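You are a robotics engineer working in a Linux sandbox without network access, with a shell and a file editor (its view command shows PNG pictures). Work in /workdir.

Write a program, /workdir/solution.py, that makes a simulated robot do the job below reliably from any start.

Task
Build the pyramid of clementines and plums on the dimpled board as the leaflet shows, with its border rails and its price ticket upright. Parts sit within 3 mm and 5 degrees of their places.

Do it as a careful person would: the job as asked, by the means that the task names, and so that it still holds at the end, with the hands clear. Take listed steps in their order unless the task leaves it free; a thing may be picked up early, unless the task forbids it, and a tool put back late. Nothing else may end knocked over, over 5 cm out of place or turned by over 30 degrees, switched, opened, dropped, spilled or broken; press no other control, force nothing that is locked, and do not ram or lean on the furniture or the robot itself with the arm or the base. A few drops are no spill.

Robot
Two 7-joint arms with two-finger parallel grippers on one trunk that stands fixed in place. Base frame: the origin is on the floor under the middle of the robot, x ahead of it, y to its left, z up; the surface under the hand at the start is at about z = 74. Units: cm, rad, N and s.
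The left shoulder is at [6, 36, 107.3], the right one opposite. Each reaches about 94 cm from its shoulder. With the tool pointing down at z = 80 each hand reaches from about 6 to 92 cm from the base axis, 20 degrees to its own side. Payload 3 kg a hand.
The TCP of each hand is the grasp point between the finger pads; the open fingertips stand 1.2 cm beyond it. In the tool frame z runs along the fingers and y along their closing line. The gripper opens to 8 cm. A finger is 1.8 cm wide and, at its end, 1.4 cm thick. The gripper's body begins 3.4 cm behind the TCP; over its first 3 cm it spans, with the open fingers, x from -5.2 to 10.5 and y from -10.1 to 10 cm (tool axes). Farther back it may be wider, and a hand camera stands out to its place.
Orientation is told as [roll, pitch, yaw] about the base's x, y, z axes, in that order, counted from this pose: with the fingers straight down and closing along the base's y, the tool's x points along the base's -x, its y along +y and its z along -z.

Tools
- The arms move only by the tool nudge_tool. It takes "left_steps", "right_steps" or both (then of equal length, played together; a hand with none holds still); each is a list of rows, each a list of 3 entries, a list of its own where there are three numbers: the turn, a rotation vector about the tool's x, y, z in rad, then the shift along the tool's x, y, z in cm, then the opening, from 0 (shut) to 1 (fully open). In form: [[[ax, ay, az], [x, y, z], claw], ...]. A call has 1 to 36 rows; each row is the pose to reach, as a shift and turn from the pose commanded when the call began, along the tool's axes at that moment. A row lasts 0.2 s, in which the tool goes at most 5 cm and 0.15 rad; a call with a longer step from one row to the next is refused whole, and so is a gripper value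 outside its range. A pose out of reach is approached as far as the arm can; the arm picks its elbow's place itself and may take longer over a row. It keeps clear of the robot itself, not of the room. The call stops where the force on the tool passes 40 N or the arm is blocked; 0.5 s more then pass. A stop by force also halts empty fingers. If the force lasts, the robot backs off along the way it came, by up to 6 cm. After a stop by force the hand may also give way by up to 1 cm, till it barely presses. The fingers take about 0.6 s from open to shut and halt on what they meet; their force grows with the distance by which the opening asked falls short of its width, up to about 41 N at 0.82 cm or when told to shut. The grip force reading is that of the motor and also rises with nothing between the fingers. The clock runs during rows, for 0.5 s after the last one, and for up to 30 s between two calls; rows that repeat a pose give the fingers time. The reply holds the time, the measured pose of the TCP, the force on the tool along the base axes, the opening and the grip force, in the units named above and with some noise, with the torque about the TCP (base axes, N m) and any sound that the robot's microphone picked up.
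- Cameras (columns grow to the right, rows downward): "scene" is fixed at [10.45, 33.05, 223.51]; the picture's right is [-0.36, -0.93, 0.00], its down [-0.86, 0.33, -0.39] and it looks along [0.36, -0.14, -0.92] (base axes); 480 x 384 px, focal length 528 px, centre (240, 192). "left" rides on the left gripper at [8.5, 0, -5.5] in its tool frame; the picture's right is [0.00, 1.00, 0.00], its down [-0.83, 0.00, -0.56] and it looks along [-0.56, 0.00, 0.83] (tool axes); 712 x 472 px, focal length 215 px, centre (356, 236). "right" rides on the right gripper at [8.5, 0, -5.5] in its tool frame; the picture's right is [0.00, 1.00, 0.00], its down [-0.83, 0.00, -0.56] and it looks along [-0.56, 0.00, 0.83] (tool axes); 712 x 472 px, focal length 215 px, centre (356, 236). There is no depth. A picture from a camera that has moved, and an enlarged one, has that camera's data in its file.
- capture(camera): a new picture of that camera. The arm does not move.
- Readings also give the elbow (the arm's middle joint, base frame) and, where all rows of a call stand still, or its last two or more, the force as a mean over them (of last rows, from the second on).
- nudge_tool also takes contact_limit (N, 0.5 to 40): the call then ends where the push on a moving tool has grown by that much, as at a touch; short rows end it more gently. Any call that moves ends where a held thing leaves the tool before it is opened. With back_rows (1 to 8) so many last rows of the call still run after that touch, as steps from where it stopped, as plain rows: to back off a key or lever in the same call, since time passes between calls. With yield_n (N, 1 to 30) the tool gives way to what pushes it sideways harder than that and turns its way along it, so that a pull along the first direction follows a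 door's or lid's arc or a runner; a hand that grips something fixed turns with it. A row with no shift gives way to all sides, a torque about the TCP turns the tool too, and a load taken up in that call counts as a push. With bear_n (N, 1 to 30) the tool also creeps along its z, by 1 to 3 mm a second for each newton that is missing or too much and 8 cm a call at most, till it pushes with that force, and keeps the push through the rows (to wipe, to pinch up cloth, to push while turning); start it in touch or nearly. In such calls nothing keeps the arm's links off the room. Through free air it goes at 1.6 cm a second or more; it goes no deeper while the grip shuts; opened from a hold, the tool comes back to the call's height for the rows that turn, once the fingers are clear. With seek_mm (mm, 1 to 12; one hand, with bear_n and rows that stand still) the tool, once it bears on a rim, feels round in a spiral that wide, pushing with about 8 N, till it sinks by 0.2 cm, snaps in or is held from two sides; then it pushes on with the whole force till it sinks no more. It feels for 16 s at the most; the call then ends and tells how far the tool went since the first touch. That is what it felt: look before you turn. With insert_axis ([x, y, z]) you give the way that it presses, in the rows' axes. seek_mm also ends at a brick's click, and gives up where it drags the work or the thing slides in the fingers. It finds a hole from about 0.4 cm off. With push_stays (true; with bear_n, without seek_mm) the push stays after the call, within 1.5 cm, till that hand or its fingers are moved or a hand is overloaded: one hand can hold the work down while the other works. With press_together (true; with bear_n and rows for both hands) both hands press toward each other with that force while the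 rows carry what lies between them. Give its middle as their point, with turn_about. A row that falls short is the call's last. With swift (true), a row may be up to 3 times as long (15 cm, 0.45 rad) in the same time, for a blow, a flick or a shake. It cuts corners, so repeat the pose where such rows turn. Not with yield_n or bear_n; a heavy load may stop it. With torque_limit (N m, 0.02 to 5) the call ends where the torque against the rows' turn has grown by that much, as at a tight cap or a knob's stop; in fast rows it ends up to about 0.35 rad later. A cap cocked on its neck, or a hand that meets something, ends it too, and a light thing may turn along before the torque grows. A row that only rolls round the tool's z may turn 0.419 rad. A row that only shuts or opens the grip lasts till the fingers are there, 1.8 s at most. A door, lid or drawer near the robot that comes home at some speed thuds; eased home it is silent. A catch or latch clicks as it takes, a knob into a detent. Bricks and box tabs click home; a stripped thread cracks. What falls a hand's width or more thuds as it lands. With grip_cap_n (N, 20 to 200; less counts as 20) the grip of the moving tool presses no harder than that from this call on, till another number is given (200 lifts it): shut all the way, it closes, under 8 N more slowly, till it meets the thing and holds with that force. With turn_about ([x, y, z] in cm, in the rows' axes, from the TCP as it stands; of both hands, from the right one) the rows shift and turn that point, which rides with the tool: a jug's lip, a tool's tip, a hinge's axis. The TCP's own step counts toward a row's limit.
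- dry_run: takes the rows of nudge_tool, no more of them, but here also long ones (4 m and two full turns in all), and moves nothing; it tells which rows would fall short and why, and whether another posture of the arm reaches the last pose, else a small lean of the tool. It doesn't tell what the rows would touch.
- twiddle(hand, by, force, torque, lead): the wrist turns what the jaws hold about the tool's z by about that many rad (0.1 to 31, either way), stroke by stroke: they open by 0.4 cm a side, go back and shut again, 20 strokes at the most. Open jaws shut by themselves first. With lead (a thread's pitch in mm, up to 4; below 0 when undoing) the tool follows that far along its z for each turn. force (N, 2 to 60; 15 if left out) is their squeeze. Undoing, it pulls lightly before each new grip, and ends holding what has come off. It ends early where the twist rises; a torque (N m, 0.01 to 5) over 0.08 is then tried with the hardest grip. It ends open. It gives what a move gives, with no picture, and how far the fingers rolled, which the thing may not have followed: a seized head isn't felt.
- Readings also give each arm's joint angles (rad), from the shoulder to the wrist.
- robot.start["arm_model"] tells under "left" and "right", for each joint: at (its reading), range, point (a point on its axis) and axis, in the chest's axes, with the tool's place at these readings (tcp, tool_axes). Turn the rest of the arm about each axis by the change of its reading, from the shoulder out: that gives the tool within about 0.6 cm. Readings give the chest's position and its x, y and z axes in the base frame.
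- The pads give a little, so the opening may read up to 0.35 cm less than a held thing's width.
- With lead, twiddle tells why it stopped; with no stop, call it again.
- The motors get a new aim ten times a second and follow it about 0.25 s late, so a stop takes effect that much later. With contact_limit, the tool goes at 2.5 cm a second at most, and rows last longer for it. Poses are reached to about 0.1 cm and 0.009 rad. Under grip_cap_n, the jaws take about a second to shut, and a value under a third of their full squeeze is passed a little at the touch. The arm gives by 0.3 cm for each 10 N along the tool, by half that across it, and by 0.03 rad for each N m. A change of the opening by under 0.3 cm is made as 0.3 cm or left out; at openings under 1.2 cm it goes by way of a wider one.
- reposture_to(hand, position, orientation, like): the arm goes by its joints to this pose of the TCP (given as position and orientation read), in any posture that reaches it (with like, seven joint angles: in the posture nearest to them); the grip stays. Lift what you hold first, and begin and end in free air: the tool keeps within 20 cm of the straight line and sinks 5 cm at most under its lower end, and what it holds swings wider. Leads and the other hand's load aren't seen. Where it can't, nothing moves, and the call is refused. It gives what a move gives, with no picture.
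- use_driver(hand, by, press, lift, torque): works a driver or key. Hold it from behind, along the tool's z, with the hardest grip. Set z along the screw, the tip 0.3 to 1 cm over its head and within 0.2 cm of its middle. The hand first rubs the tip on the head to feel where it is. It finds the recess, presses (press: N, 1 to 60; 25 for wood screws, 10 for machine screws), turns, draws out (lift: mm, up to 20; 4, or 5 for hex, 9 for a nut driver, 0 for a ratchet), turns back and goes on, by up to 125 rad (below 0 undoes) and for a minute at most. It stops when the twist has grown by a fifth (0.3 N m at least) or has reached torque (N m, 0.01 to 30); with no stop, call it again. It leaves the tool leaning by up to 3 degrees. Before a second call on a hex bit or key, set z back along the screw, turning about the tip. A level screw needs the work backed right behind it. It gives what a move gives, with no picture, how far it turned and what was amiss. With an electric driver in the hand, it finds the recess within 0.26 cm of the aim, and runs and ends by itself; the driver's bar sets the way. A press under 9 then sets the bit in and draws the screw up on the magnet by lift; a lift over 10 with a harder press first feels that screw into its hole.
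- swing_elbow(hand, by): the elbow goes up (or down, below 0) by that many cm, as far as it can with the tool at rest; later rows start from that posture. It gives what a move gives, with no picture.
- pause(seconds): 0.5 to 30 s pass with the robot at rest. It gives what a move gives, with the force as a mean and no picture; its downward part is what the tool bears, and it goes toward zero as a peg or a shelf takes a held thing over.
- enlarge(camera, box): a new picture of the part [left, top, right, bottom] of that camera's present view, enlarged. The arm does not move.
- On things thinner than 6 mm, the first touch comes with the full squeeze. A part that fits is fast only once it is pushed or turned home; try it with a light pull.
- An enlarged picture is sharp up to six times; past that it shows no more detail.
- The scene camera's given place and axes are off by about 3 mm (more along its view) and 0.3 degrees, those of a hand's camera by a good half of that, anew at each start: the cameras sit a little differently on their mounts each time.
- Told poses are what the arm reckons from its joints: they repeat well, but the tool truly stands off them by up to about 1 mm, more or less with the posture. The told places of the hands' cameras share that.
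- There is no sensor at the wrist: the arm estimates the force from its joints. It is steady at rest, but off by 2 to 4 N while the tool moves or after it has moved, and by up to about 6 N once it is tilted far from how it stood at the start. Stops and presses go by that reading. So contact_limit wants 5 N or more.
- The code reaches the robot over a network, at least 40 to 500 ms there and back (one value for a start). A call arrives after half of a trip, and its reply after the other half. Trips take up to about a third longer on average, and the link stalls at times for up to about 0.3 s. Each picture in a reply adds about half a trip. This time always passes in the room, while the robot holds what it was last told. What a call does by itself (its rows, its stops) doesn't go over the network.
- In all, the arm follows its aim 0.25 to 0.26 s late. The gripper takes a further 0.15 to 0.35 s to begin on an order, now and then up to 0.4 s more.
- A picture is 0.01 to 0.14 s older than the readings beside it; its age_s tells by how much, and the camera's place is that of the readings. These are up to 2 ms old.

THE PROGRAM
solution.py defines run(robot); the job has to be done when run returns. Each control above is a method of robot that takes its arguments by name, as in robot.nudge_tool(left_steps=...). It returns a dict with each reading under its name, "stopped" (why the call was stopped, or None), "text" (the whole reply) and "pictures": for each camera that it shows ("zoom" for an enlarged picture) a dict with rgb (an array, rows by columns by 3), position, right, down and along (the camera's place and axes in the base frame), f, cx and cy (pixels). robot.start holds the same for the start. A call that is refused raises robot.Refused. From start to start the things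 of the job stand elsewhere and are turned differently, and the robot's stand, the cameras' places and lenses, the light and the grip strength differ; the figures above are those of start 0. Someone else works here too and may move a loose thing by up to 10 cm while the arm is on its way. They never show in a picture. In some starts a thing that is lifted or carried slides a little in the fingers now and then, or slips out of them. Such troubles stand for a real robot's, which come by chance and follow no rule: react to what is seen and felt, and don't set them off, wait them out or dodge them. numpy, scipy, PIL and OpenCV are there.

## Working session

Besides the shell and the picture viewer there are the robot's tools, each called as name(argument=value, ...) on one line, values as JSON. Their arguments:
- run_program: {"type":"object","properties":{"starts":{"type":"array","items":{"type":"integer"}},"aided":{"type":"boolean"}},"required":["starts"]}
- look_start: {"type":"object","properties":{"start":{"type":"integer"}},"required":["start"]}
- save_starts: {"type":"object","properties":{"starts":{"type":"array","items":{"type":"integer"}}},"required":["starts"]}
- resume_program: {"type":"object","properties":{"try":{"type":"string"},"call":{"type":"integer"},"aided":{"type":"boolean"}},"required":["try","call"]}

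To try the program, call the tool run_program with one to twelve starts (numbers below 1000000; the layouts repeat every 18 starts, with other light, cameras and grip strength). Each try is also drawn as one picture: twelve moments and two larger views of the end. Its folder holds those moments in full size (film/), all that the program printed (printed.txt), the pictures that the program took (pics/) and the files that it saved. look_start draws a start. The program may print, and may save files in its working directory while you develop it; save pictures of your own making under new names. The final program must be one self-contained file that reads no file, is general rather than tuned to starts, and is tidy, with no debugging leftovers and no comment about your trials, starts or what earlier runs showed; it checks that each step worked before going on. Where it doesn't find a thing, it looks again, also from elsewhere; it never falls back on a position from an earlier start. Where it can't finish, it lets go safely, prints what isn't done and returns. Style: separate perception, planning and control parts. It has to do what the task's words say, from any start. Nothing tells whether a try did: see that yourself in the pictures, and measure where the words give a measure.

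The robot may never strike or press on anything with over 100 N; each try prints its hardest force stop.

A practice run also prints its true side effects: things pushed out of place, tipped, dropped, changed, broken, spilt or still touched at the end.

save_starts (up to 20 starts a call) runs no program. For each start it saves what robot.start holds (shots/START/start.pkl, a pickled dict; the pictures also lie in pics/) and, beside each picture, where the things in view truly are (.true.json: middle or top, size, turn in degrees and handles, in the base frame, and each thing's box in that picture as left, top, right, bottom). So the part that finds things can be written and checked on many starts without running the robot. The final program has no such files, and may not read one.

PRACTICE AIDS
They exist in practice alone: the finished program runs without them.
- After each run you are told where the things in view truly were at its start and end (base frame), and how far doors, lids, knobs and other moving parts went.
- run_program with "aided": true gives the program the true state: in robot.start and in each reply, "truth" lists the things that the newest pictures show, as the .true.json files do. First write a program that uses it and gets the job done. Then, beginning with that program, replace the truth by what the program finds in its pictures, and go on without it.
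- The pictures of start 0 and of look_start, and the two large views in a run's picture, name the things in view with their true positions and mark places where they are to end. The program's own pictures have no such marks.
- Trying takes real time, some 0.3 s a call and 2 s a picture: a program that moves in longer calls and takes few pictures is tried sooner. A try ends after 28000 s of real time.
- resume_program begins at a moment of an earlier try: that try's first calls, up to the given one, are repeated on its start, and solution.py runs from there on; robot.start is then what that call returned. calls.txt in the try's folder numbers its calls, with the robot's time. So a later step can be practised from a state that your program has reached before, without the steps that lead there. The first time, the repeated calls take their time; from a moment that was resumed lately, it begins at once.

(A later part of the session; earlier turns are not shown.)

```bash
cd /workdir && wc -l src/*.py dev/*.py && cat src/a_model.py src/b_vision.py
```

```text
   261 src/a_model.py
   323 src/b_vision.py
   230 src/c_search.py
   168 src/d_scene.py
   393 src/e_plan.py
   100 src/f_control.py
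   403 src/g_task.py
    25 dev/ba.py
    24 dev/ba2.py
     5 dev/build.py
     5 dev/cap.py
    11 dev/h1.py
    63 dev/hooks.py
    10 dev/l1.py
    11 dev/l2.py
    36 dev/lib0.py
    41 dev/load.py
    24 dev/m1.py
    24 dev/m2.py
    27 dev/m3.py
    28 dev/m4.py
    36 dev/m5.py
    23 dev/meas.py
    18 dev/montage.py
    27 dev/p1.py
    15 dev/p2.py
    18 dev/p3.py
    26 dev/p4.py
    10 dev/show.py
     6 dev/sub.py
    30 dev/t1.py
    25 dev/t2.py
     6 dev/t3.py
    22 dev/t5.py
    14 dev/t6.py
    20 dev/t7.py
    18 dev/t8.py
    13 dev/t9.py
     8 dev/tile.py
    12 dev/v1.py
    32 dev/v2.py
    15 dev/v3.py
    26 dev/x1.py
    22 dev/x2.py
    24 dev/x3.py
  2678 total
"""Builds the fruit pyramid of the leaflet: green rails, white rails, nine clementines, four plums,
one clementine and the price ticket.  Lengths are in cm, angles in rad, places in the base frame."""
import functools
import itertools

import cv2
import numpy as np
from scipy.ndimage import gaussian_filter1d
from scipy.optimize import least_squares
from scipy.signal import find_peaks
from scipy.sparse.csgraph import dijkstra
from scipy.spatial.transform import Rotation

# ======================================================================================================
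# Model: poses, the shapes of the things and of the hand
# ======================================================================================================

X, Y, Z = np.eye(3)
FINGERS_DOWN = np.diag([-1.0, 1.0, -1.0])


def turn(vector):
    return Rotation.from_rotvec(vector).as_matrix()


def rotation_vector(axes):
    return Rotation.from_matrix(axes).as_rotvec()


def unit(v):
    return v / (np.linalg.norm(v, axis=-1, keepdims=True) + 1e-12)


def norm(v):
    return np.linalg.norm(v, axis=-1)


def ramp(x, zero, one):
    return np.clip((x - zero) / (one - zero), 0.0, 1.0)


def wrap(angle, period=2 * np.pi):
    return (angle + period / 2) % period - period / 2


class Pose:
    def __init__(self, p=(0, 0, 0), axes=None):
        self.p = np.array(p, float)
        self.R = np.eye(3) if axes is None else 1.5 * axes - 0.5 * axes @ axes.T @ axes  # kept orthonormal

    @staticmethod
    def level(x, y, z, yaw=0.0):
        return Pose((x, y, z), turn(Z * yaw))

    def __matmul__(self, other):
        return Pose(self.R @ other.p + self.p, self.R @ other.R)

    def inv(self):
        return Pose(-self.R.T @ self.p, self.R.T)

    def out(self, points):
        return np.asarray(points, float) @ self.R.T + self.p

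    def into(self, points):
        return (np.asarray(points, float) - self.p) @ self.R

    def shifted(self, shift):
        return Pose(self.p + shift, self.R)

    def changed(self, twist):
        """Shifted by twist[:3] and turned by twist[3:], both along its own axes."""
        return self @ Pose(twist[:3], turn(twist[3:]))

    @property
    def yaw(self):
        return float(np.arctan2(self.R[1, 0], self.R[0, 0]))

    @property
    def tilt(self):
        return float(np.arccos(np.clip(self.R[2, 2], -1, 1)))


@functools.lru_cache(None)
def unit_wire(*counts):
    edges = [np.roll(np.stack(np.broadcast_arrays(np.linspace(-1, 1, count), a, b), 1), axis, 1)
             for axis, count in enumerate(counts) for a in (-1, 1) for b in (-1, 1)]
    return np.unique(np.concatenate(edges), axis=0)


class Box:
    def __init__(self, pose, half):
        self.pose, self.half = pose, np.array(half, float)

    @staticmethod
    def span(x, y, z):
        low, high = np.array([sorted(x), sorted(y), sorted(z)], float).T
        return Box(Pose((low + high) / 2), (high - low) / 2)

    def placed(self, pose):
        return Box(pose @ self.pose, self.half)

    def wire(self, step):
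        """Points along the twelve edges."""
        return self.pose.out(self.half * unit_wire(*(2 * self.half / step + 2).astype(int)))

    def probes(self, step=999):
        """Points, and a radius, that stand for the solid where it pokes into another.  A sheet does so with its edges."""
        return self.wire(min(step, 2.0) if self.half.min() < 0.3 else step), 0

    def distance(self, points):
        x, y, z = np.moveaxis(np.abs(self.pose.into(points)) - self.half, -1, 0)
        outside = np.sqrt(np.maximum(x, 0) ** 2 + np.maximum(y, 0) ** 2 + np.maximum(z, 0) ** 2)
        return outside + np.minimum(np.maximum(np.maximum(x, y), z), 0)

    def hides(self, eye, points, grow):
        start, half = self.pose.into(eye), self.half + grow
        ray = self.pose.into(points) - start
        ray = np.where(np.abs(ray) < 1e-9, 1e-9, ray)
        a, b = (-half - start) / ray, (half - start) / ray
        enter, leave = np.minimum(a, b).max(-1), np.maximum(a, b).min(-1)
        return (enter < leave) & (enter < 1) & (leave > 0)


class Ball:
    def __init__(self, centre, radius):
        self.centre, self.radius = np.array(centre, float), radius

    def placed(self, pose):
        return Ball(pose.out(self.centre), self.radius)

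    def probes(self, step=None):
        return self.centre[None], self.radius

    def distance(self, points):
        return norm(points - self.centre) - self.radius

    def hides(self, eye, points, grow):
        ray = points - eye
        t = np.clip((ray @ (self.centre - eye)) / (ray * ray).sum(-1), 0, 1)
        return norm(eye + ray * t[..., None] - self.centre) < self.radius + grow


TABLE_Z = 74.0
TABLE_HALF, TABLE_THICK = (24.5, 60.0), 2.2
FRUIT_R = 2.47

# The board's frame: on the table under the middle dimple, x along the slot, y away from the slot.
BOARD_X, BOARD_Y, BOARD_TOP = (-11.2, 11.2), (-13.8, 11.2), 2.2
DIMPLE_PITCH, DIMPLE_R = 5.6, 1.28
PEG_AT, PEG_R, PEG_TOP = 9.4, 0.4, 5.5
SLOT_Y, SLOT_HALF, SLOT_BLOCK_HALF, SLOT_TOP, SLOT_FLOOR = -12.8, (4.07, 0.23), (4.8, 0.8), 3.4, 2.4

# A rail's, the ticket's and its holder's frame: in the middle of the foot, x along the length.
RAIL_HALF, RAIL_BODY, RAIL_SIDE, RAIL_TOP, HOLE_R = 10.6, 8.3, 1.0, 2.8, 0.46
TICKET_HALF, TICKET_TOP, TICKET_FOOT = (4.0, 0.17), 5.0, 0.6
HOLDER_HALF, HOLDER_TOP = (5.0, 2.0), 1.5

# The leaflet's frame: in the middle of its front foot, x towards the wall.
LEAFLET_HALF, LEAFLET_SLANT, LEAFLET_LEAN, LEAFLET_DEPTH = 21.05, 30.3, np.radians(20), 14.6
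LEAFLET_FACE = Pose((0, 0, 0.2), turn(Y * LEAFLET_LEAN))

FRUITS = ("clementine", "plum")
RAILS = ("green rail", "white rail")
DIMPLES = DIMPLE_PITCH * np.array(list(itertools.product((-1, 0, 1), repeat=2)), float)
PEGS = PEG_AT * np.array(list(itertools.product((-1, 1), repeat=2)), float)


def both(half):
    return -half, half


def rail_solids(tab):
    return [Box.span(both(RAIL_BODY), both(RAIL_SIDE), (0, RAIL_TOP)), Box.span(both(RAIL_HALF), both(RAIL_SIDE), tab)]


SOLIDS = {
    "table": [],
    "board": [Box.span(BOARD_X, BOARD_Y, (0, BOARD_TOP)),
              Box.span(both(SLOT_BLOCK_HALF[0]), SLOT_Y + np.array(both(SLOT_BLOCK_HALF[1])), (0, SLOT_TOP))]
    + [Box(Pose((x, y, PEG_TOP / 2)), (PEG_R, PEG_R, PEG_TOP / 2)) for x, y in PEGS],
    "green rail": rail_solids((0, RAIL_TOP / 2)),
    "white rail": rail_solids((RAIL_TOP / 2, RAIL_TOP)),
    "ticket": [Box.span(both(TICKET_HALF[0]), both(TICKET_HALF[1]), (0, TICKET_TOP))],
    "holder": [Box.span(both(HOLDER_HALF[0]), both(HOLDER_HALF[1]), (0, HOLDER_TOP))],
    "leaflet": [Box.span((0, 0.5), both(LEAFLET_HALF), (0, LEAFLET_SLANT)).placed(LEAFLET_FACE),
                Box.span((7.0, LEAFLET_DEPTH), both(13.0), (0, 18.5))],
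    "clementine": [Ball((0, 0, 0), FRUIT_R)],
    "plum": [Ball((0, 0, 0), FRUIT_R)],
}


class Thing:
    def __init__(self, kind, pose):
        self.kind, self.pose = kind, pose
        self.place = self.hold = None

    @property
    def solids(self):
        return [solid.placed(self.pose) for solid in SOLIDS[self.kind]]

    def gap_to(self, other):
        return min(solid.distance(points).min() - radius
                   for points, radius in (own.probes(1.0) for own in self.solids) for solid in other.solids)


def solids_of(things, but=None):
    return [solid for thing in things if thing is not but for solid in thing.solids]


class Place:
    """Where a part belongs, in the board's frame."""

    def __init__(self, kind, pose):
        self.kind, self.pose = kind, pose

    def miss(self, board, pose):
        """By what distance and angle a part at a pose is off this place; either of its ends may lie either way."""
        off = (board.pose @ self.pose).inv() @ pose
        return norm(off.p), 0.0 if self.kind in FRUITS else max(off.tilt, abs(wrap(off.yaw, np.pi)))


def leaflet_steps():
    """The places of each step of the leaflet, in its order.  The clementines beside the middles of the rails come
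    first, since the fingers need the corners empty for them."""
    first = BOARD_TOP + np.sqrt(FRUIT_R ** 2 - DIMPLE_R ** 2)
    rise = np.sqrt((2 * FRUIT_R) ** 2 - DIMPLE_PITCH ** 2 / 2)
    pockets = itertools.product(both(DIMPLE_PITCH / 2), repeat=2)
    return [[Place("green rail", Pose((0, y, BOARD_TOP))) for y in both(PEG_AT)],
            [Place("white rail", Pose.level(x, 0, BOARD_TOP, np.pi / 2)) for x in both(PEG_AT)],
            [Place("clementine", Pose((x, y, first))) for x, y in DIMPLES if (x == 0) != (y == 0)],
            [Place("clementine", Pose((x, y, first))) for x, y in DIMPLES if (x == 0) == (y == 0)],
            [Place("plum", Pose((x, y, first + rise))) for x, y in pockets],
            [Place("clementine", Pose((0, 0, first + 2 * rise)))],
            [Place("ticket", Pose((0, SLOT_Y, SLOT_FLOOR)))]]


STEPS = leaflet_steps()
PLACES = [place for step in STEPS for place in step]
WIDTH = {"green rail": 2 * RAIL_SIDE, "white rail": 2 * RAIL_SIDE, "ticket": 2 * TICKET_HALF[1],
         "clementine": 2 * FRUIT_R, "plum": 2 * FRUIT_R}

# The hand, in the tool frame, and the arm.
CAMERA_MOUNT = Pose((8.5, 0, -5.47), np.array([[0, 1, 0], [-0.8268, 0, -0.5625], [-0.5625, 0, 0.8268]]).T)
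FULL_GAP, FINGER_TIP = 8.0, 1.25
HAND_BODY = [Box.span(both(2.1), both(9.4), (-4.3, -3.3)), Box.span(both(2.2), both(10.1), (-11.0, -4.2))]
HAND_FITTINGS = [Box.span(both(1.6), both(9.3), (-13.6, -11.0)), Box.span((-5.3, 0), both(1.8), (-8.2, -4.3)),
                 Box.span((0, 8.0), both(0.7), (-10.0, -6.6)),
                 Box.span(both(1.7), both(1.3), (-2.5, 0.05)).placed(CAMERA_MOUNT)]
SHOULDER = np.array([6.0, 36.0, 107.3])
WRIST_BACK, WRIST_ASIDE, STRETCH, WRIST_TURN = 20.7, 8.8, (23.0, 71.0), np.radians((-197, 107))


def finger_solids(gap):
    """The fingers in the tool frame: the pad, and the shank that leads outwards from it."""
    parts = []
    for side in (-1, 1):
        inner = gap / 2
        parts.append(Box.span(both(0.9), (side * inner, side * (inner + 1.4)), (-0.6, FINGER_TIP)))
        knee = Pose((0, side * (inner + 1.4), 0.2), turn(X * side * 0.42))
        parts.append(Box.span(both(1.05), (0, -side * 1.1), (-3.7, 0)).placed(knee))
    return parts


# ======================================================================================================
# Perception: pictures, colours and edges
# ======================================================================================================

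DARK_INSIDE = np.ones(3) / np.sqrt(3)
BRIGHT_INSIDE = -DARK_INSIDE
ANY_STEP = np.zeros(3)
GREEN_INSIDE = np.array([1.0, -1.0, 0.0]) * 2.0
RED_INSIDE = -GREEN_INSIDE
ORANGE_INSIDE = np.array([-1.0, 0.3, 0.7])
WARM_INSIDE = np.array([-1.0, -1.0, 2.0])


def told_pose(picture):
    return Pose(picture["position"], np.array([picture["right"], picture["down"], picture["along"]], float).T)


class Camera:
    """How far a hand camera sits off its told place, and the colour in which it sees the table top."""

    def __init__(self):
        self.offset = np.zeros(6)
        self.balance = np.ones(3, np.float32)


class View:
    """One picture of a hand camera."""

    def __init__(self, picture, camera, tool, gap):
        self.told, self.camera, self.f = told_pose(picture), camera, picture["f"]
        self.centre = np.array([picture["cx"], picture["cy"]]) - 0.5
        self.tool, self.hand = tool, [part.placed(tool) for part in finger_solids(gap) + HAND_BODY]
        self.image = cv2.GaussianBlur(np.asarray(picture["rgb"], np.float32), (0, 0), 0.7)
        self.image /= np.percentile(self.image[:410, :, 1], 75)
        self.size = np.array(self.image.shape[1::-1])
        self.slopes = [cv2.Sobel(self.image, -1, 1 - k, k, ksize=3, scale=1 / 8) for k in (0, 1)]

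    @property
    def pose(self):
        return self.told.changed(self.camera.offset)

    def project(self, points, pose=None):
        local = (pose or self.pose).into(points)
        return self.centre + self.f * local[..., :2] / np.maximum(local[..., 2:], 1e-3)

    def sees(self, points, solids=(), own=()):
        """Which points lie in the picture, hidden neither by the hand nor by solids nor by their own thing."""
        eye, pixels = self.pose.p, self.project(points)
        seen = ((pixels > 3) & (pixels < self.size - 4)).all(-1)
        for parts, grow in ((self.hand, 0.25), (solids, 0.12), (own, -0.04)):
            for part in parts:
                seen[seen] = ~part.hides(eye, points[seen], grow)
        return seen

    def sample(self, image, pixels):
        pixels = pixels.astype(np.float32)
        return cv2.remap(image, pixels[..., 0], pixels[..., 1], cv2.INTER_LINEAR, borderMode=cv2.BORDER_REPLICATE)

    def shade(self, name, pixels):
        """How much the pixels have the named colour, from 0 to 1; or their log brightness."""
        logs = np.log(self.sample(self.image, pixels) / self.camera.balance + 0.04)
        light = logs[..., 1]
        red, blue = logs[..., 0] - light, logs[..., 2] - light
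        if name == "light":
            return light
        if name == "clementine":
            return ramp(red, 0.22, 0.36) * ramp(red - blue, 0.55, 0.8)
        if name == "plum":
            return ramp(red, 0.08, 0.18) * ramp(blue, 0.12, 0.25)
        if name == "green rail":
            return ramp(red, -0.15, -0.3) * ramp(blue, 0.25, 0.12)
        if name == "brown":
            return ramp(red, 0.07, 0.14) * ramp(blue, 0.1, 0.02) * ramp(red - blue, 0.75, 0.55)
        if name == "table":
            return ramp(np.hypot(red, blue), 0.08, 0.04) * ramp(light, -1.2, -0.8)
        if name == "ticket":
            return ramp(light, -0.7, -1.1) * ramp(red, 0.1, 0.03) * ramp(blue, 0.4, 0.28)
        return ramp(np.hypot(red + 0.03, blue - 0.1), 0.2, 0.12) * ramp(light, -0.1, 0.25)

    def trace(self, points, tangents, outwards, cues, reach):
        """Looks across each model edge, up to reach cm, for the edge in the picture.
        Returns the edges' normals, the pixels found and how strong the edges are there."""
        pixels = self.project(points)
        along = unit(self.project(points + 0.05 * tangents) - pixels)
        normals = along[:, ::-1] * [1, -1]
        normals *= np.where(((self.project(points + 0.05 * outwards) - pixels) * normals).sum(-1) < 0, -1, 1)[:, None]
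        span = np.maximum(reach * self.f / self.pose.into(points)[:, 2], 2.0)
        steps = np.linspace(-1, 1, 41)
        line = pixels[:, None] + normals[:, None] * (span[:, None] * steps)[..., None]
        slope = sum(self.sample(self.slopes[k], line + side * along[:, None]) * normals[:, k, None, None]
                    for k in (0, 1) for side in (-1, 0, 1)) / (3 * self.camera.balance)
        grey = slope.mean(-1, keepdims=True)
        answer = np.where(cues.any(-1)[:, None], (slope * cues[:, None]).sum(-1), norm(grey + 2.5 * (slope - grey)))
        peaks = (answer[:, 1:-1] >= answer[:, :-2]) & (answer[:, 1:-1] > answer[:, 2:])
        best = 1 + np.argmax(peaks * answer[:, 1:-1] * np.exp(-steps[1:-1] ** 2), axis=1)
        rows = np.arange(len(points))
        strength = np.maximum(answer[rows, best], 0) * peaks[rows, best - 1]
        crest = np.maximum(answer - 0.7 * strength[:, None], 0)
        crest *= np.abs(steps - steps[best][:, None]) * span[:, None] < np.maximum(1.5, 0.06 * span[:, None])
        middle = (crest * steps).sum(1) / (crest.sum(1) + 1e-9)
        return normals, pixels + normals * (middle * span)[:, None], strength


class Edges:
    """Points on a thing's edges, in its own frame.  An edge with two faces counts only as an outline."""

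    def __init__(self):
        self.rows = np.zeros((0, 6, 3))

    def add(self, points, tangents, outwards, cue, faces=(0 * X, 0 * X)):
        self.rows = np.concatenate([self.rows, np.stack(np.broadcast_arrays(points, tangents, outwards, cue, *faces), 1)])
        return self

    def line(self, a, b, outward, cue, step, faces=(0 * X, 0 * X)):
        a, b = np.array(a, float), np.array(b, float)
        count = max(2, int(norm(b - a) / step))
        shares = (np.arange(count) + 0.75) / (count + 0.5)
        return self.add(a + shares[:, None] * (b - a), unit(b - a), outward, cue, faces)

    def rectangle(self, x, y, z, cue, step):
        for k, side in enumerate((-1, 1)):
            self.line((x[k], y[0], z), (x[k], y[1], z), side * X, cue, step)
            self.line((x[0], y[k], z), (x[1], y[k], z), side * Y, cue, step)
        return self

    def circle(self, centre, radius, cue, count):
        angles = np.arange(count) * 2 * np.pi / count
        spokes = np.stack([np.cos(angles), np.sin(angles), 0 * angles], 1)
        return self.add(centre + radius * spokes, np.cross(Z, spokes), spokes, cue)

    def prism(self, profile, half, cue, step):
        """The outline of a profile (x, z; anticlockwise) that is drawn out along y."""
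        corners = [np.array([x, 0, z], float) for x, z in profile]
        for before, a, b in zip(np.roll(corners, 1, 0), corners, np.roll(corners, -1, 0)):
            face, last = unit(np.cross(Y, b - a)), unit(np.cross(Y, a - before))
            for side in (-Y, Y):
                self.line(a + side * half, b + side * half, face + side, cue, step, (face, side))
            if last @ (b - a) < 0:
                self.line(a - Y * half, a + Y * half, face + last, cue, min(step, 0.3), (face, last))
        return self

    def facing(self, eye):
        sides = [((eye - self.rows[:, 0]) * self.rows[:, k]).sum(-1) for k in (4, 5)]
        return self.rows[sides[0] * sides[1] <= 0]


def oblong(half, top):
    return [(-half, 0), (half, 0), (half, top), (-half, top)]


def model_edges():
    board = Edges().prism(oblong(BOARD_X[1], BOARD_TOP), np.ptp(BOARD_Y) / 2, RED_INSIDE, 1.0)
    board.rows[:, 0, 1] += np.mean(BOARD_Y)
    for x, y in DIMPLES:
        board.circle(np.array([x, y, BOARD_TOP]), DIMPLE_R, DARK_INSIDE, 24)
    for half, cue in ((SLOT_BLOCK_HALF, BRIGHT_INSIDE), (SLOT_HALF, DARK_INSIDE)):
        board.rectangle(both(half[0]), SLOT_Y + np.array(both(half[1])), SLOT_TOP, cue, 0.5)
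    tab = RAIL_TOP / 2
    green = Edges().prism([(-RAIL_HALF, 0), (RAIL_HALF, 0), (RAIL_HALF, tab), (RAIL_BODY, tab), (RAIL_BODY, RAIL_TOP),
                           (-RAIL_BODY, RAIL_TOP), (-RAIL_BODY, tab), (-RAIL_HALF, tab)], RAIL_SIDE, GREEN_INSIDE, 0.4)
    white = Edges().rectangle(both(RAIL_HALF), both(RAIL_SIDE), RAIL_TOP, BRIGHT_INSIDE, 0.4)
    for x in both(PEG_AT):
        green.circle(np.array([x, 0, tab]), HOLE_R, DARK_INSIDE, 20)
        white.circle(np.array([x, 0, RAIL_TOP]), HOLE_R, DARK_INSIDE, 20)
    leaflet = Edges().line(*LEAFLET_FACE.out([-Y * LEAFLET_HALF, Y * LEAFLET_HALF]), -Z, BRIGHT_INSIDE, 0.7)
    for side in (-Y, Y):
        leaflet.line(*LEAFLET_FACE.out([side * LEAFLET_HALF, side * LEAFLET_HALF + Z * LEAFLET_SLANT]), side,
                     BRIGHT_INSIDE, 0.7)
    table = Edges().prism(oblong(TABLE_HALF[0], TABLE_THICK), TABLE_HALF[1], BRIGHT_INSIDE, 1.5)
    table.rows = table.rows[table.rows[:, 0, 0] < TABLE_HALF[0]]
    table.rows[:, 0, 2] -= TABLE_THICK
    return {"board": board, "green rail": green, "white rail": white, "leaflet": leaflet, "table": table,
            "ticket": Edges().prism(oblong(TICKET_HALF[0], TICKET_TOP), TICKET_HALF[1], DARK_INSIDE, 0.25),
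            "holder": Edges().prism(oblong(HOLDER_HALF[0], HOLDER_TOP), HOLDER_HALF[1], RED_INSIDE, 0.4)}


EDGES = model_edges()


def edges_from(thing, eye):
    """The rows (point, tangent, outward, cue) of the thing's edges as they face an eye."""
    eye = thing.pose.into(eye)
    if thing.kind not in FRUITS:
        return EDGES[thing.kind].facing(eye)
    share = min(FRUIT_R / norm(eye), 0.95)
    axes = np.linalg.svd(eye[None])[2][[1, 2, 0]]
    axes[1:] = np.cross(unit(eye), axes[0]), unit(eye)
    cue = ORANGE_INSIDE if thing.kind == "clementine" else ANY_STEP
    rows = Edges().circle(Z * FRUIT_R * share, FRUIT_R * np.sqrt(1 - share ** 2), cue, 48).rows
    rows[:, :3] = rows[:, :3] @ axes
    return rows


class Sighting:
    """The edges of one thing as they were traced in one view."""

    def __init__(self, thing, view, others, reach):
        rows = edges_from(thing, view.pose.p)
        own = [] if thing.kind in FRUITS else thing.solids
        rows = rows[view.sees(thing.pose.out(rows[:, 0]), solids_of(others, thing), own)]
        self.view, self.points, self.count = view, thing.pose.out(rows[:, 0]), len(rows)
        if self.count:
            self.normals, self.pixels, strength = view.trace(
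                self.points, rows[:, 1] @ thing.pose.R.T, rows[:, 2] @ thing.pose.R.T, rows[:, 3], reach)
            self.weights = ramp(strength, 0.01, 0.03)
            self.scale = view.f / view.pose.into(self.points)[:, 2]

    def misses(self, motion, camera_pose):
        """How many pixels each model edge lies off the traced one once the thing has made a motion."""
        return ((self.view.project(motion.out(self.points), camera_pose) - self.pixels) * self.normals).sum(-1)


ON_A_LEVEL = (3.0, 3.0, 1e-3, 1e-4, 1e-4, 0.3)
IN_A_SLOT = (0.03, 0.1, 0.03, 0.05, 0.003, 0.01)
NO_TURN = (1e-4, 1e-4, 1e-4)
REACHES = (0.7, 0.45, 0.25, 0.15)


def carry(thing, riders, pose):
    motion = pose @ thing.pose.inv()
    for member in (thing, *riders):
        member.pose = motion @ member.pose


def fit(thing, views, others, freedom=ON_A_LEVEL, reaches=REACHES, riders=()):
    """Moves the thing, with its riders, onto its edges in the views; freedom tells how far it may well be off along
    and about its own axes.  Returns the share of the edge points in sight that were found, and their number."""
    start, freedom, twist = thing.pose, np.array(freedom), np.zeros(6)
    for reach in reaches:
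        sightings = [s for s in (Sighting(m, view, others, reach) for m in (thing, *riders) for view in views) if s.count]
        if sum(s.count for s in sightings) < 8:
            return 0.0, 0
        weights = np.concatenate([s.weights for s in sightings])
        scales = np.concatenate([s.scale for s in sightings])
        eyes, back = [s.view.pose for s in sightings], thing.pose.inv()

        def misses(t):
            motion = start.changed(t) @ back
            return np.concatenate([s.misses(motion, eye) for s, eye in zip(sightings, eyes)])

        for _ in range(4):
            miss = misses(twist)
            slopes = np.stack([(misses(twist + d) - miss) * 1e4 for d in np.eye(6) * 1e-4], 1)
            trust = weights * np.minimum(scales / 6, 1) ** 2 / (1 + (miss / np.maximum(0.5, 0.25 * reach * scales)) ** 2) ** 2
            twist = twist - np.linalg.solve(slopes.T * trust @ slopes + np.diag(freedom ** -2),
                                            slopes.T * trust @ miss + twist / freedom ** 2)
        carry(thing, riders, start.changed(twist))
    found = weights * (np.abs(misses(twist)) < np.maximum(1.0 if len(views) == 1 else 1.4, 0.07 * scales))
    return float(np.average(found, weights=scales ** 2)), len(found)


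def refit(thing, views, others, freedom, nudges, reaches=REACHES, riders=()):
    """Like fit, but starts again from nudged poses as long as the edges are not found well.  Keeps the best fit."""
    best, start, pose = 0.0, thing.pose, thing.pose
    for nudge in [np.zeros(6), *nudges]:
        carry(thing, riders, start.changed(np.array(nudge, float)))
        support, count = fit(thing, views, others, freedom, reaches, riders)
        if count > 12 and support > best + 0.05:
            best, pose = support, thing.pose
        if best > 0.75:
            break
    carry(thing, riders, pose)
    return best


def fit_edge_on(ticket, view, sunk):
    """A ticket between the fingers is seen edge-on.  How it has slid and swung in its plane shows only in the steps of
    brightness at its three corners in sight; no other step may lie between those, except at the pads.  Points of the
    plane are complex numbers.  sunk is how deep it stands in a slot.  Returns the share of the corners that were found."""
    grip, eye = (complex(*ticket.pose.into(point)[::2]) for point in (view.tool.p, view.pose.p))
    near = np.sign(eye.real) * TICKET_HALF[0]
    corners = np.array([complex(-near, TICKET_TOP), complex(near, TICKET_TOP), complex(near, sunk)])

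    def slid(points, slip):
        return grip + complex(*slip[:2]) + (points - grip) * np.exp(1j * slip[2])

    def bearings(slip):
        return np.angle((slid(corners, slip) - eye) / (grip - eye))

    sweep = np.linspace(-0.9, 0.9, 901)
    line = eye + (grip - eye) * np.exp(1j * sweep)
    points = np.outer(line.real, X) + np.outer(line.imag, Z) + np.outer((-0.06, 0, 0.06), Y)[:, None]
    light = view.sample(view.image, view.project(ticket.pose.out(points))).mean((0, 2)) + 0.04
    steps = np.abs(gaussian_filter1d(light, 2, order=1)) / gaussian_filter1d(light, 15)
    grain = np.median(steps[(sweep > bearings(np.zeros(3)).min()) & (sweep < bearings(np.zeros(3)).max())])
    peaks = [peak for peak in find_peaks(steps, 4 * grain)[0] if abs(sweep[peak]) > 0.13]
    angles, marks = np.append(sweep[peaks], 0), np.append(ramp(steps[peaks], 3 * grain, 8 * grain), 0)
    options = []
    for choice in itertools.product(*([-1, *np.flatnonzero(np.abs(angles[:-1] - at) < 0.2)] for at in bearings(np.zeros(3)))):
        seen, weights = angles[list(choice)], marks[list(choice)]
        result = least_squares(lambda s: np.append((bearings(s) - seen) * weights / 0.003, s / (0.2, 0.3, 0.06)), np.zeros(3))
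        at = bearings(result.x)
        strays = marks @ ((angles > at.min()) & (angles < at.max()) & (np.abs(angles - at[:, None]).min(0) > 0.012))
        options.append((weights.sum() - 0.7 * strays - 0.4 * np.log1p(3 * result.cost) - result.cost / 40, weights.mean(), result.x))
    _, support, slip = max(options, key=lambda option: option[0])
    foot = slid(0, slip)
    ticket.pose = ticket.pose.changed(np.array([foot.real, 0, foot.imag, 0, -slip[2], 0]))
    return float(support)


def calibrate(camera, board, views, others):
    """Finds how the camera sits on its mount from views of the board with the hand turned differently.
    The unknowns are the camera's offset, the board's x, y and yaw, and the arm's own error in each view."""
    doubt = np.array([0.1, 0.1, 0.25, 0.005, 0.005, 0.004, 3.0, 3.0, 0.3] + [0.06, 0.06, 0.06] * len(views))
    start, state = board.pose, np.concatenate([camera.offset, np.zeros(len(doubt) - 6)])
    own = [start] * len(views)
    for reach in (0.6, 0.3, 0.15):
        sightings = [Sighting(Thing("board", pose), view, [o for o in others if o is not board], reach)
                     for pose, view in zip(own, views)]

        def poses(s):
            return [(start @ Pose.level(s[6], s[7], 0, s[8])).shifted(error) for error in s[9:].reshape(-1, 3)]

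        def misses(s):
            parts = [g.misses(new @ old.inv(), g.view.told.changed(s[:6])) * g.weights
                     for g, new, old in zip(sightings, poses(s), own) if g.count]
            return np.concatenate(parts + [1.2 * s / doubt])

        state = least_squares(misses, state, x_scale=doubt, loss="soft_l1", f_scale=0.4).x
        camera.offset, own = state[:6], poses(state)
    board.pose = start @ Pose.level(state[6], state[7], 0, state[8])
```

```bash
cd /workdir && cat src/c_search.py src/d_scene.py
```

```text
# ======================================================================================================
# Perception: searching the table for things
# ======================================================================================================

class Chart:
    """What some views show of level planes over a part of the room, as maps with rows along x."""

    def __init__(self, views, low, high, cell, solids=()):
        self.views, self.low, self.cell, self.solids = views, np.array(low, float), cell, solids
        self.x, self.y = np.meshgrid(np.arange(low[0], high[0], cell), np.arange(low[1], high[1], cell), indexing="ij")
        self.planes = {}

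    def plane(self, z):
        if z not in self.planes:
            points = np.stack([self.x, self.y, np.full_like(self.x, z)], -1)
            self.planes[z] = []
            for view in self.views:
                coarse = view.sees(points[::2, ::2], self.solids)
                seen = coarse.repeat(2, 0).repeat(2, 1)[:self.x.shape[0], :self.x.shape[1]]
                weight = seen * (30 / norm(points - view.pose.p)) ** 4
                self.planes[z].append((view, view.project(points), weight))
        return self.planes[z]

    def map(self, name, z, unseen=0.0):
        total, weights = 1e-4 * unseen, 1e-4
        for view, pixels, weight in self.plane(z):
            total, weights = total + weight * view.shade(name, pixels), weights + weight
        return (total / weights).astype(np.float32)

    def pits(self, z, radius):
        """How much darker a disc is than the ring around it."""
        light = self.map("light", z)
        return ramp(self.correlate(light, [(ring(1.5 * radius), 1), (ring(0.65 * radius), -1)]), 0.03, 0.3)

    def correlate(self, image, groups, yaw=0.0):
        """At each cell, the weighted sum of the image's means over groups of points around it."""
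        size = int(max(norm(points).max() for points, _ in groups) / self.cell) + 2
        kernel = np.zeros((2 * size + 1, 2 * size + 1), np.float32)
        for points, weight in groups:
            cells = np.rint(points @ turn(Z * yaw)[:2, :2].T / self.cell).astype(int) + size
            np.add.at(kernel, (cells[:, 0], cells[:, 1]), weight / len(points))
        return cv2.filter2D(image.astype(np.float32), -1, kernel, borderType=cv2.BORDER_CONSTANT)

    def match(self, layers, yaws, z, count=1, apart=1.5):
        """The best level poses for a template of layers (map, groups), each with its score."""
        best, best_yaw = np.full(self.x.shape, -np.inf), np.zeros(self.x.shape)
        for yaw in yaws:
            score = sum(self.correlate(image, groups, yaw) for image, groups in layers)
            best_yaw[score > best] = yaw
            best = np.maximum(best, score)
        found = []
        for _ in range(count):
            at = np.unravel_index(np.argmax(best), best.shape)
            found.append((float(best[at]), Pose.level(self.x[at], self.y[at], z, best_yaw[at])))
            best[np.hypot(self.x - self.x[at], self.y - self.y[at]) < apart] = -np.inf
        return found


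def patch(x, y, step=0.25):
    spans = [np.linspace(a, b, int((b - a) / step) + 1) for a, b in (x, y)]
    return np.stack(np.meshgrid(*spans), -1).reshape(-1, 2)


def frame(x, y, inner, outer, step=0.25):
    """The points between two distances outside a rectangle (inside it, where they are below 0)."""
    points = patch((x[0] - outer, x[1] + outer), (y[0] - outer, y[1] + outer), step)
    return points[(np.abs(points - [np.mean(x), np.mean(y)]) - [np.ptp(x) / 2, np.ptp(y) / 2]).max(-1) >= inner]


def ring(radius):
    angles = np.arange(24) * np.pi / 12
    return radius * np.stack([np.cos(angles), np.sin(angles)], 1)


def disc(radius):
    points = patch(both(radius), both(radius))
    return points[norm(points) <= radius]


def degrees(first, last, step):
    return np.radians(np.arange(first, last + 1e-6, step))


def find_table(views):
    """The table top is brighter than what lies beyond its front and its ends."""
    chart = Chart(views, (0, -110), (125, 110), 1.0)
    light = chart.map("light", TABLE_Z, -1.0)
    depth, width = TABLE_HALF
    groups = []
    for side in (-1, 1):
        groups.append((patch(-depth + side * np.array([1.5, 1.5]), both(width), 1.0), side))
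        groups += [(patch((-depth, depth / 2), (end - np.sign(end) * side * 1.5,) * 2, 1.0), side / 2) for end in both(width)]
    score, pose = chart.match([(light, groups)], degrees(-20, 20, 1), TABLE_Z)[0]
    table = Thing("table", pose)
    return table if score > 0.5 and fit(table, views, [], reaches=(2.0, 1.2, 0.6, 0.3))[0] > 0.4 else None


def set_balance(view, table):
    """The commonest colour on the table top is its own."""
    points = patch((1 - TABLE_HALF[0], 6), both(TABLE_HALF[1] - 1), 0.5)
    points = table.pose.out(np.column_stack([points, 0 * points[:, 0]]))
    logs = np.log(view.sample(view.image, view.project(points[view.sees(points)])[None])[0] + 1e-3)
    logs = logs[logs[:, 1] > np.median(logs[:, 1]) - 0.1]
    chroma = logs - logs[:, 1:2]
    tint = np.median(chroma, axis=0)
    for share in (60, 40, 30):
        off = norm(chroma - tint)
        tint = np.median(chroma[off <= np.percentile(off, share)], axis=0)
    view.camera.balance = np.exp(tint)


def table_chart(views, table, cell=0.25, solids=()):
    corners = table.pose.out([(x, y, 0) for x in both(TABLE_HALF[0]) for y in both(TABLE_HALF[1])])
    return Chart(views, corners.min(0)[:2] - 1, corners.max(0)[:2] + 1, cell, solids)


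def find_leaflet(views, table):
    """The leaflet's foot is where its paper begins to hide the table top."""
    chart = table_chart(views, table, 0.5)
    wide, sides = both(LEAFLET_HALF - 0.5), np.array([0, LEAFLET_HALF + 1.5])
    beside = np.concatenate([patch((-1.5, 1.5), both(1.0)) + side * sides for side in (-1, 1)])
    layers = [(chart.map("white", TABLE_Z), [(patch((0.5, 3), wide), 1), (patch((-2.5, -0.5), wide), -1), (beside, -0.5)]),
              (chart.map("table", TABLE_Z), [(patch((0.5, 8), wide), -1), (patch((-1.5, -0.5), wide), 0.5), (beside, 0.5)])]
    best = None
    for _, pose in chart.match(layers, [table.pose.yaw], TABLE_Z, 4, 1.5):
        leaflet = Thing("leaflet", pose)
        support = fit(leaflet, views, [], ON_A_LEVEL[:5] + (1e-4,), (1.5, 1.0, 0.5, 0.3))[0]
        if support > (best[0] + 0.05 if best else 0.3) and table.pose.into(leaflet.pose.p)[0] > 0:
            best = support, leaflet


def find_board(views, table, others, places=()):
    """The board, by its dimples and by the rails among the places that are filled."""
    chart = table_chart(views, table, solids=solids_of(others))
    top = TABLE_Z + BOARD_TOP
    layers = [(chart.pits(top, DIMPLE_R) * chart.map("brown", top), [(DIMPLES, 1)])]
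    bar = np.pad(patch(both(RAIL_BODY), both(0.7)), ((0, 0), (0, 1)))
    layers += [(chart.map(place.kind, top + RAIL_TOP), [(place.pose.out(bar)[:, :2], 0.25)])
               for place in places if place.kind in RAILS]
    score, pose = chart.match(layers, degrees(0, 358 if places else 88, 2), TABLE_Z)[0]
    tries = []
    for quarter in range(4):
        board = Thing("board", pose @ Pose.level(0, 0, 0, quarter * np.pi / 2))
        riders = [Thing(place.kind, board.pose @ place.pose) for place in places]
        tries.append((fit(board, views, others + riders + [board], riders=riders)[0], board))
    support, board = max(tries, key=lambda t: t[0])
    return board if score > 0.3 and support > 0.5 else None


def find_rails(kind, count, views, table, others):
    chart = table_chart(views, table, solids=[s for other in others if other.kind == "leaflet" for s in other.solids])
    top = TABLE_Z + RAIL_TOP
    length = RAIL_BODY if kind == "green rail" else RAIL_HALF
    colour = chart.map(kind, top)
    pits = chart.pits(top if kind == "white rail" else TABLE_Z + RAIL_TOP / 2, HOLE_R * 1.1)
    layers = [(colour, [(patch(both(length - 0.2), both(0.8)), 1), (frame(both(RAIL_HALF), both(RAIL_SIDE), 0.4, 1.0), -0.6)]),
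              (pits, [(np.array([[-PEG_AT, 0], [PEG_AT, 0]]), 0.3)])]
    found = []
    for score, pose in chart.match(layers, degrees(0, 178, 2), TABLE_Z, count + 4, 2.5):
        rail = Thing(kind, pose)
        if score > 0.6 and len(found) < count and fit(rail, views, others + found)[0] > 0.55 \
                and all(rail.gap_to(other) > -0.3 for other in others + found if other.kind in RAILS):
            found.append(rail)
    return found


def face_of(part, eye):
    """Points that show a part's colour to an eye."""
    if part.kind in RAILS:
        return part.pose.out(np.insert(patch(both(RAIL_BODY - 0.5), both(0.5), 0.5), 2, RAIL_TOP, axis=1))
    if part.kind == "ticket":
        return part.pose.out(np.insert(patch(both(TICKET_HALF[0] - 0.5), (2.0, TICKET_TOP - 0.4), 0.4), 1, 0, axis=1))
    rim, to_eye = edges_from(part, eye)[::3, 0], unit(eye - part.pose.p)
    return part.pose.p + FRUIT_R * np.concatenate([unit(rim * share + to_eye * (1 - share) * 2) for share in (0.3, 0.5, 0.7)])


def colour_share(part, views, others):
    """How much of the part's visible face has its colour; near views count most.  1 if next to none is visible."""
    total = weight = 1e-12
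    for view in views:
        face, nearness = face_of(part, view.pose.p), norm(view.pose.p - part.pose.p) ** -4
        face = face[view.sees(face, solids_of(others, part))]
        if len(face) > 5:
            total += view.shade(part.kind, view.project(face)[None]).sum() * nearness
            weight += len(face) * nearness
    return total / weight


def find_fruits(kind, count, views, table, others, heights=(2.8,)):
    """Up to count fruits of a kind, besides those among the others."""
    chart = table_chart(views, table, 0.4, [s for other in others if other.kind == "leaflet" for s in other.solids])
    guesses = []
    for height in heights:
        layers = [(chart.map(kind, TABLE_Z + height), [(disc(2.5), 1), (ring(3.4), -0.25)])]
        guesses += chart.match(layers, [0.0], TABLE_Z + height, 20, 3.0)
    found = []
    for score, pose in sorted(guesses, key=lambda guess: -guess[0]):
        known = [other for other in others + found if other.kind in FRUITS]
        if score < 0.45 or len(found) == count or any(norm(pose.p - other.pose.p) < 3.0 for other in known):
            continue
        fruit = Thing(kind, pose)
        support, number = fit(fruit, views, others + found, (1.0, 1.0, 1.0) + NO_TURN, (1.0,) + REACHES)
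        if support > 0.5 and number > 15 and colour_share(fruit, views, others + found) > 0.6 \
                and fruit.pose.p[2] > TABLE_Z + 1.8 and all(norm(fruit.pose.p - other.pose.p) > 4.3 for other in known):
            found.append(fruit)
    return found


def find_ticket(views, table, others):
    """The ticket and the holder that it stands in."""
    chart = table_chart(views, table, solids=[s for other in others for s in other.solids])
    x, y = both(HOLDER_HALF[0]), both(HOLDER_HALF[1])
    face = patch(both(TICKET_HALF[0] - 0.2), (0, 0))
    layers = [(chart.map("brown", TABLE_Z + HOLDER_TOP, 0.3), [(frame(x, y, -0.9, -0.1), 1), (frame(x, y, 1.0, 2.0), -1)])]
    beyond = np.array([(end, 0) for end in both(TICKET_HALF[0] + 2.0)])
    layers += [(chart.map("ticket", TABLE_Z + height, 0.2), [(face, 0.3), (beyond, -0.3)]) for height in (2.0, 3.6, 5.2)]
    layers += [(chart.map("ticket", TABLE_Z + 6.5), [(face, -0.3)])]
    best = None
    for _, pose in chart.match(layers, degrees(0, 177, 3), TABLE_Z, 4, 1.0):
        holder, ticket = Thing("holder", pose), Thing("ticket", pose.shifted(Z * TICKET_FOOT))
        support = fit(holder, views, others + [ticket])[0]
        ticket.pose = holder.pose.shifted(Z * TICKET_FOOT)
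        support = min(support, fit(ticket, views, others + [holder], IN_A_SLOT)[0])
        ticket.pose = holder.pose.shifted(Z * TICKET_FOOT)
        if support > (best[0] if best else 0.4):
            best = support, ticket, holder
    return best and best[1:]


# ======================================================================================================
# Perception: keeping track of the things
# ======================================================================================================

PARTS = {kind: sum(place.kind == kind for place in PLACES) for kind in WIDTH}
SIDEWAYS = [(x, y, 0, 0, 0, 0) for x, y in ((1.2, 0), (-1.2, 0), (0, 1.2), (0, -1.2))]
SLIDES = sorted(((x, 0, z, 0, pitch, 0) for x in (0, 1.1, -1.1, 2.2, -2.2) for z in (0, -0.7)
                 for pitch in (0, 0.12, -0.12, 0.26, -0.26)), key=lambda slide: norm(np.array(slide) * [1, 1, 1, 9, 9, 9]))[1:]


def in_sight(thing, view, others):
    """The share of the thing's edges that a view shows."""
    points = thing.pose.out(edges_from(thing, view.pose.p)[:, 0])
    return view.sees(points, solids_of(others, thing)).mean()


class Scene:
    def __init__(self):
        self.table = self.leaflet = self.board = self.last_seen = None
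        self.things = []

    def loose(self, kind=None):
        return [thing for thing in self.things if thing.kind in ([kind] if kind else PARTS)
                and not thing.place and not thing.hold]

    def placed(self):
        return [thing for thing in self.things if thing.place]

    def empty(self, places):
        return [place for place in places if not any(thing.place is place for thing in self.things)]

    def missing(self, kind=None):
        kinds = [kind] if kind else PARTS
        return sum(PARTS[k] for k in kinds) - sum(thing.kind in kinds for thing in self.things)

    def on_board(self, thing):
        return self.board.solids[0].distance(thing.pose.p * [1, 1, 0] + Z * TABLE_Z) < 0.5

    def space(self, *but):
        return Space(self.table, [thing for thing in self.things if thing not in but and not thing.hold])

    def forget(self, thing):
        note("lost", thing.kind, thing.pose.p)
        self.things.remove(thing)
        self.last_seen = thing.pose.p

    def seat(self, thing, place):
        thing.pose, thing.hold, thing.place = self.board.pose @ place.pose, None, place

    def move_board(self, pose):
        self.board.pose = pose
        for thing in self.placed():
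            self.seat(thing, thing.place)

    def find_setting(self, views):
        """The table and the leaflet."""
        self.table = find_table(views)
        if self.table:
            for view in views[-2:]:
                set_balance(view, self.table)
            self.leaflet = find_leaflet(views, self.table)
        self.things = [self.leaflet] if self.leaflet else []
        return bool(self.leaflet)

    def refine_setting(self, views):
        fit(self.table, views, self.things, reaches=(1.0, 0.5, 0.3))
        self.leaflet.pose = Pose(self.leaflet.pose.p, self.table.pose.R)
        fit(self.leaflet, views, self.things, ON_A_LEVEL[:3] + NO_TURN, (1.0, 0.6, 0.3))

    def find_board(self, views):
        found = find_board(views, self.table, [self.leaflet], [thing.place for thing in self.placed()])
        if found and self.board:
            self.move_board(found.pose)
        elif found:
            self.board = found
            self.things.append(found)
        return bool(found)

    def discover(self, views):
        """Searches the views for the parts that are not accounted for.  One that lies in its place counts as placed."""
        heights = (2.8, 4.8, 7.2) if self.placed() else (2.8,)
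        known = len(self.things)
        for kind in FRUITS:
            if self.missing(kind):
                self.things += find_fruits(kind, self.missing(kind), views, self.table, self.things, heights)
        for kind in RAILS:
            if self.missing(kind):
                self.things += find_rails(kind, self.missing(kind), views, self.table, self.things)
        note("found", [(t.kind, t.pose.p.round(1).tolist()) for t in self.things[known:]][:3])
        if self.missing("ticket"):
            others = [thing for thing in self.things if thing.kind != "holder"]
            found = find_ticket(views, self.table, others)
            self.things = others + list(found) if found else self.things
        for place in self.empty(PLACES):
            for thing in self.loose(place.kind):
                if place.miss(self.board, thing.pose)[0] < 1.2 and self.sits(place, views, thing):
                    self.seat(thing, place)
            if place.kind not in FRUITS and self.missing(place.kind) and self.empty([place]) and self.sits(place, views):
                self.things.append(Thing(place.kind, self.board.pose))
                self.seat(self.things[-1], place)

    def track_board(self, view):
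        before = self.board.pose
        support = refit(self.board, [view], self.things, (1, 1, 0.03, 1e-4, 1e-4, 0.1), SIDEWAYS, riders=self.placed())
        change = before.inv() @ self.board.pose
        if support < 0.85 or norm(change.p) > 0.3: note("  board", support, change.p, np.degrees(change.yaw))
        self.move_board(Pose.level(*self.board.pose.p, self.board.pose.yaw) if support > 0.55 else before)
        return support > 0.55

    def track_held(self, thing, view):
        """Finds how the part really lies between the fingers."""
        thing.pose = view.tool @ thing.hold
        if thing.kind in FRUITS:
            support = refit(thing, [view], self.things, (0.3, 0.1, 0.3) + NO_TURN, [], (0.9, 0.5, 0.3, 0.15))
        elif thing.kind == "ticket":
            support = fit_edge_on(thing, view, max(TABLE_Z + SLOT_TOP - thing.pose.p[2], 0))
            fit(thing, [view], self.things, (1e-3, 0.1, 1e-3, 0.005, 1e-4, 0.005), (0.2, 0.12, 0.08))
        else:
            support = refit(thing, [view], self.things, (0.5, 0.1, 0.3, 0.003, 0.08, 0.01), SLIDES, (0.8, 0.5, 0.3, 0.15, 0.1))
        change = (view.tool @ thing.hold).inv() @ thing.pose
        if thing.kind not in FRUITS or support < 0.6 or norm(change.p) > 0.3: note("  held", support, change.p, np.degrees(rotation_vector(change.R)))
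        if support > 0.45:
            thing.hold = view.tool.inv() @ thing.pose
        thing.pose = view.tool @ thing.hold
        return support > 0.45

    def track_loose(self, view, wanted=None, enough=0.7):
        """Brings the loose parts near the camera up to date, and looks for those that are no longer where they were.
        The wanted one has to show enough of its edges."""
        count = len(self.things)
        for thing in self.loose():
            if thing is wanted or norm(thing.pose.p - view.pose.p) < 28 and in_sight(thing, view, self.things) > 0.7:
                before, fruit = thing.pose, thing.kind in FRUITS
                riders = [holder for holder in self.things if (thing.kind, holder.kind) == ("ticket", "holder")]
                support = refit(thing, [view], self.things, (1, 1, 0.3) + NO_TURN if fruit else ON_A_LEVEL,
                                SIDEWAYS if thing is wanted else [], (0.9,) + REACHES, riders)
                coloured = not fruit or colour_share(thing, [view], self.things) > 0.6
                if thing is wanted and (support < 0.85 or norm(thing.pose.p - before.p) > 0.5 or not fruit) or support < 0.3 or not coloured: note("  loose", thing.kind, support, coloured, thing.pose.p - before.p)
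                if support < (enough if thing is wanted else 0.2 if fruit else 0.4) - 0.2 * len(riders) or not coloured:
                    self.forget(thing)
                elif support < 0.7 and thing is not wanted:
                    carry(thing, riders, before)
        if len(self.things) < count:
            self.discover([view])

    def evidence(self, place, views, but):
        """How well the views show the edges, and the colour, of the right part at a place."""
        thing = Thing(place.kind, self.board.pose @ place.pose)
        others = [other for other in self.things if other is not but]
        freedom = (0.5, 0.5, 0.3) + NO_TURN if place.kind in FRUITS else (0.3, 0.3, 0.3, 0.01, 0.03, 0.03)
        support = fit(thing, views, others, IN_A_SLOT if place.kind == "ticket" else freedom)[0]
        distance, angle = place.miss(self.board, thing.pose)
        share = colour_share(thing, views, others)
        if place.kind not in FRUITS or support < 0.6 or share < 0.7 or distance > 0.25: note("  sits", place.kind, support, share, distance, np.degrees(angle))
        return support * (distance < 0.6 and angle < np.radians(5)), share

    def sits(self, place, views, but=None):
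        edges, colour = self.evidence(place, views, but)
        return edges > 0.5 if place.kind in RAILS else edges > 0.3 and colour > 0.55

    def inspect(self, views):
        """Forgets the placed parts whose places lie open to a view and do not show them."""
        for thing in self.placed():
            clear = [view for view in views if in_sight(thing, view, self.things) > 0.6]
            if clear and sum(self.evidence(thing.place, clear, thing)) < 0.8:
                self.forget(thing)
```

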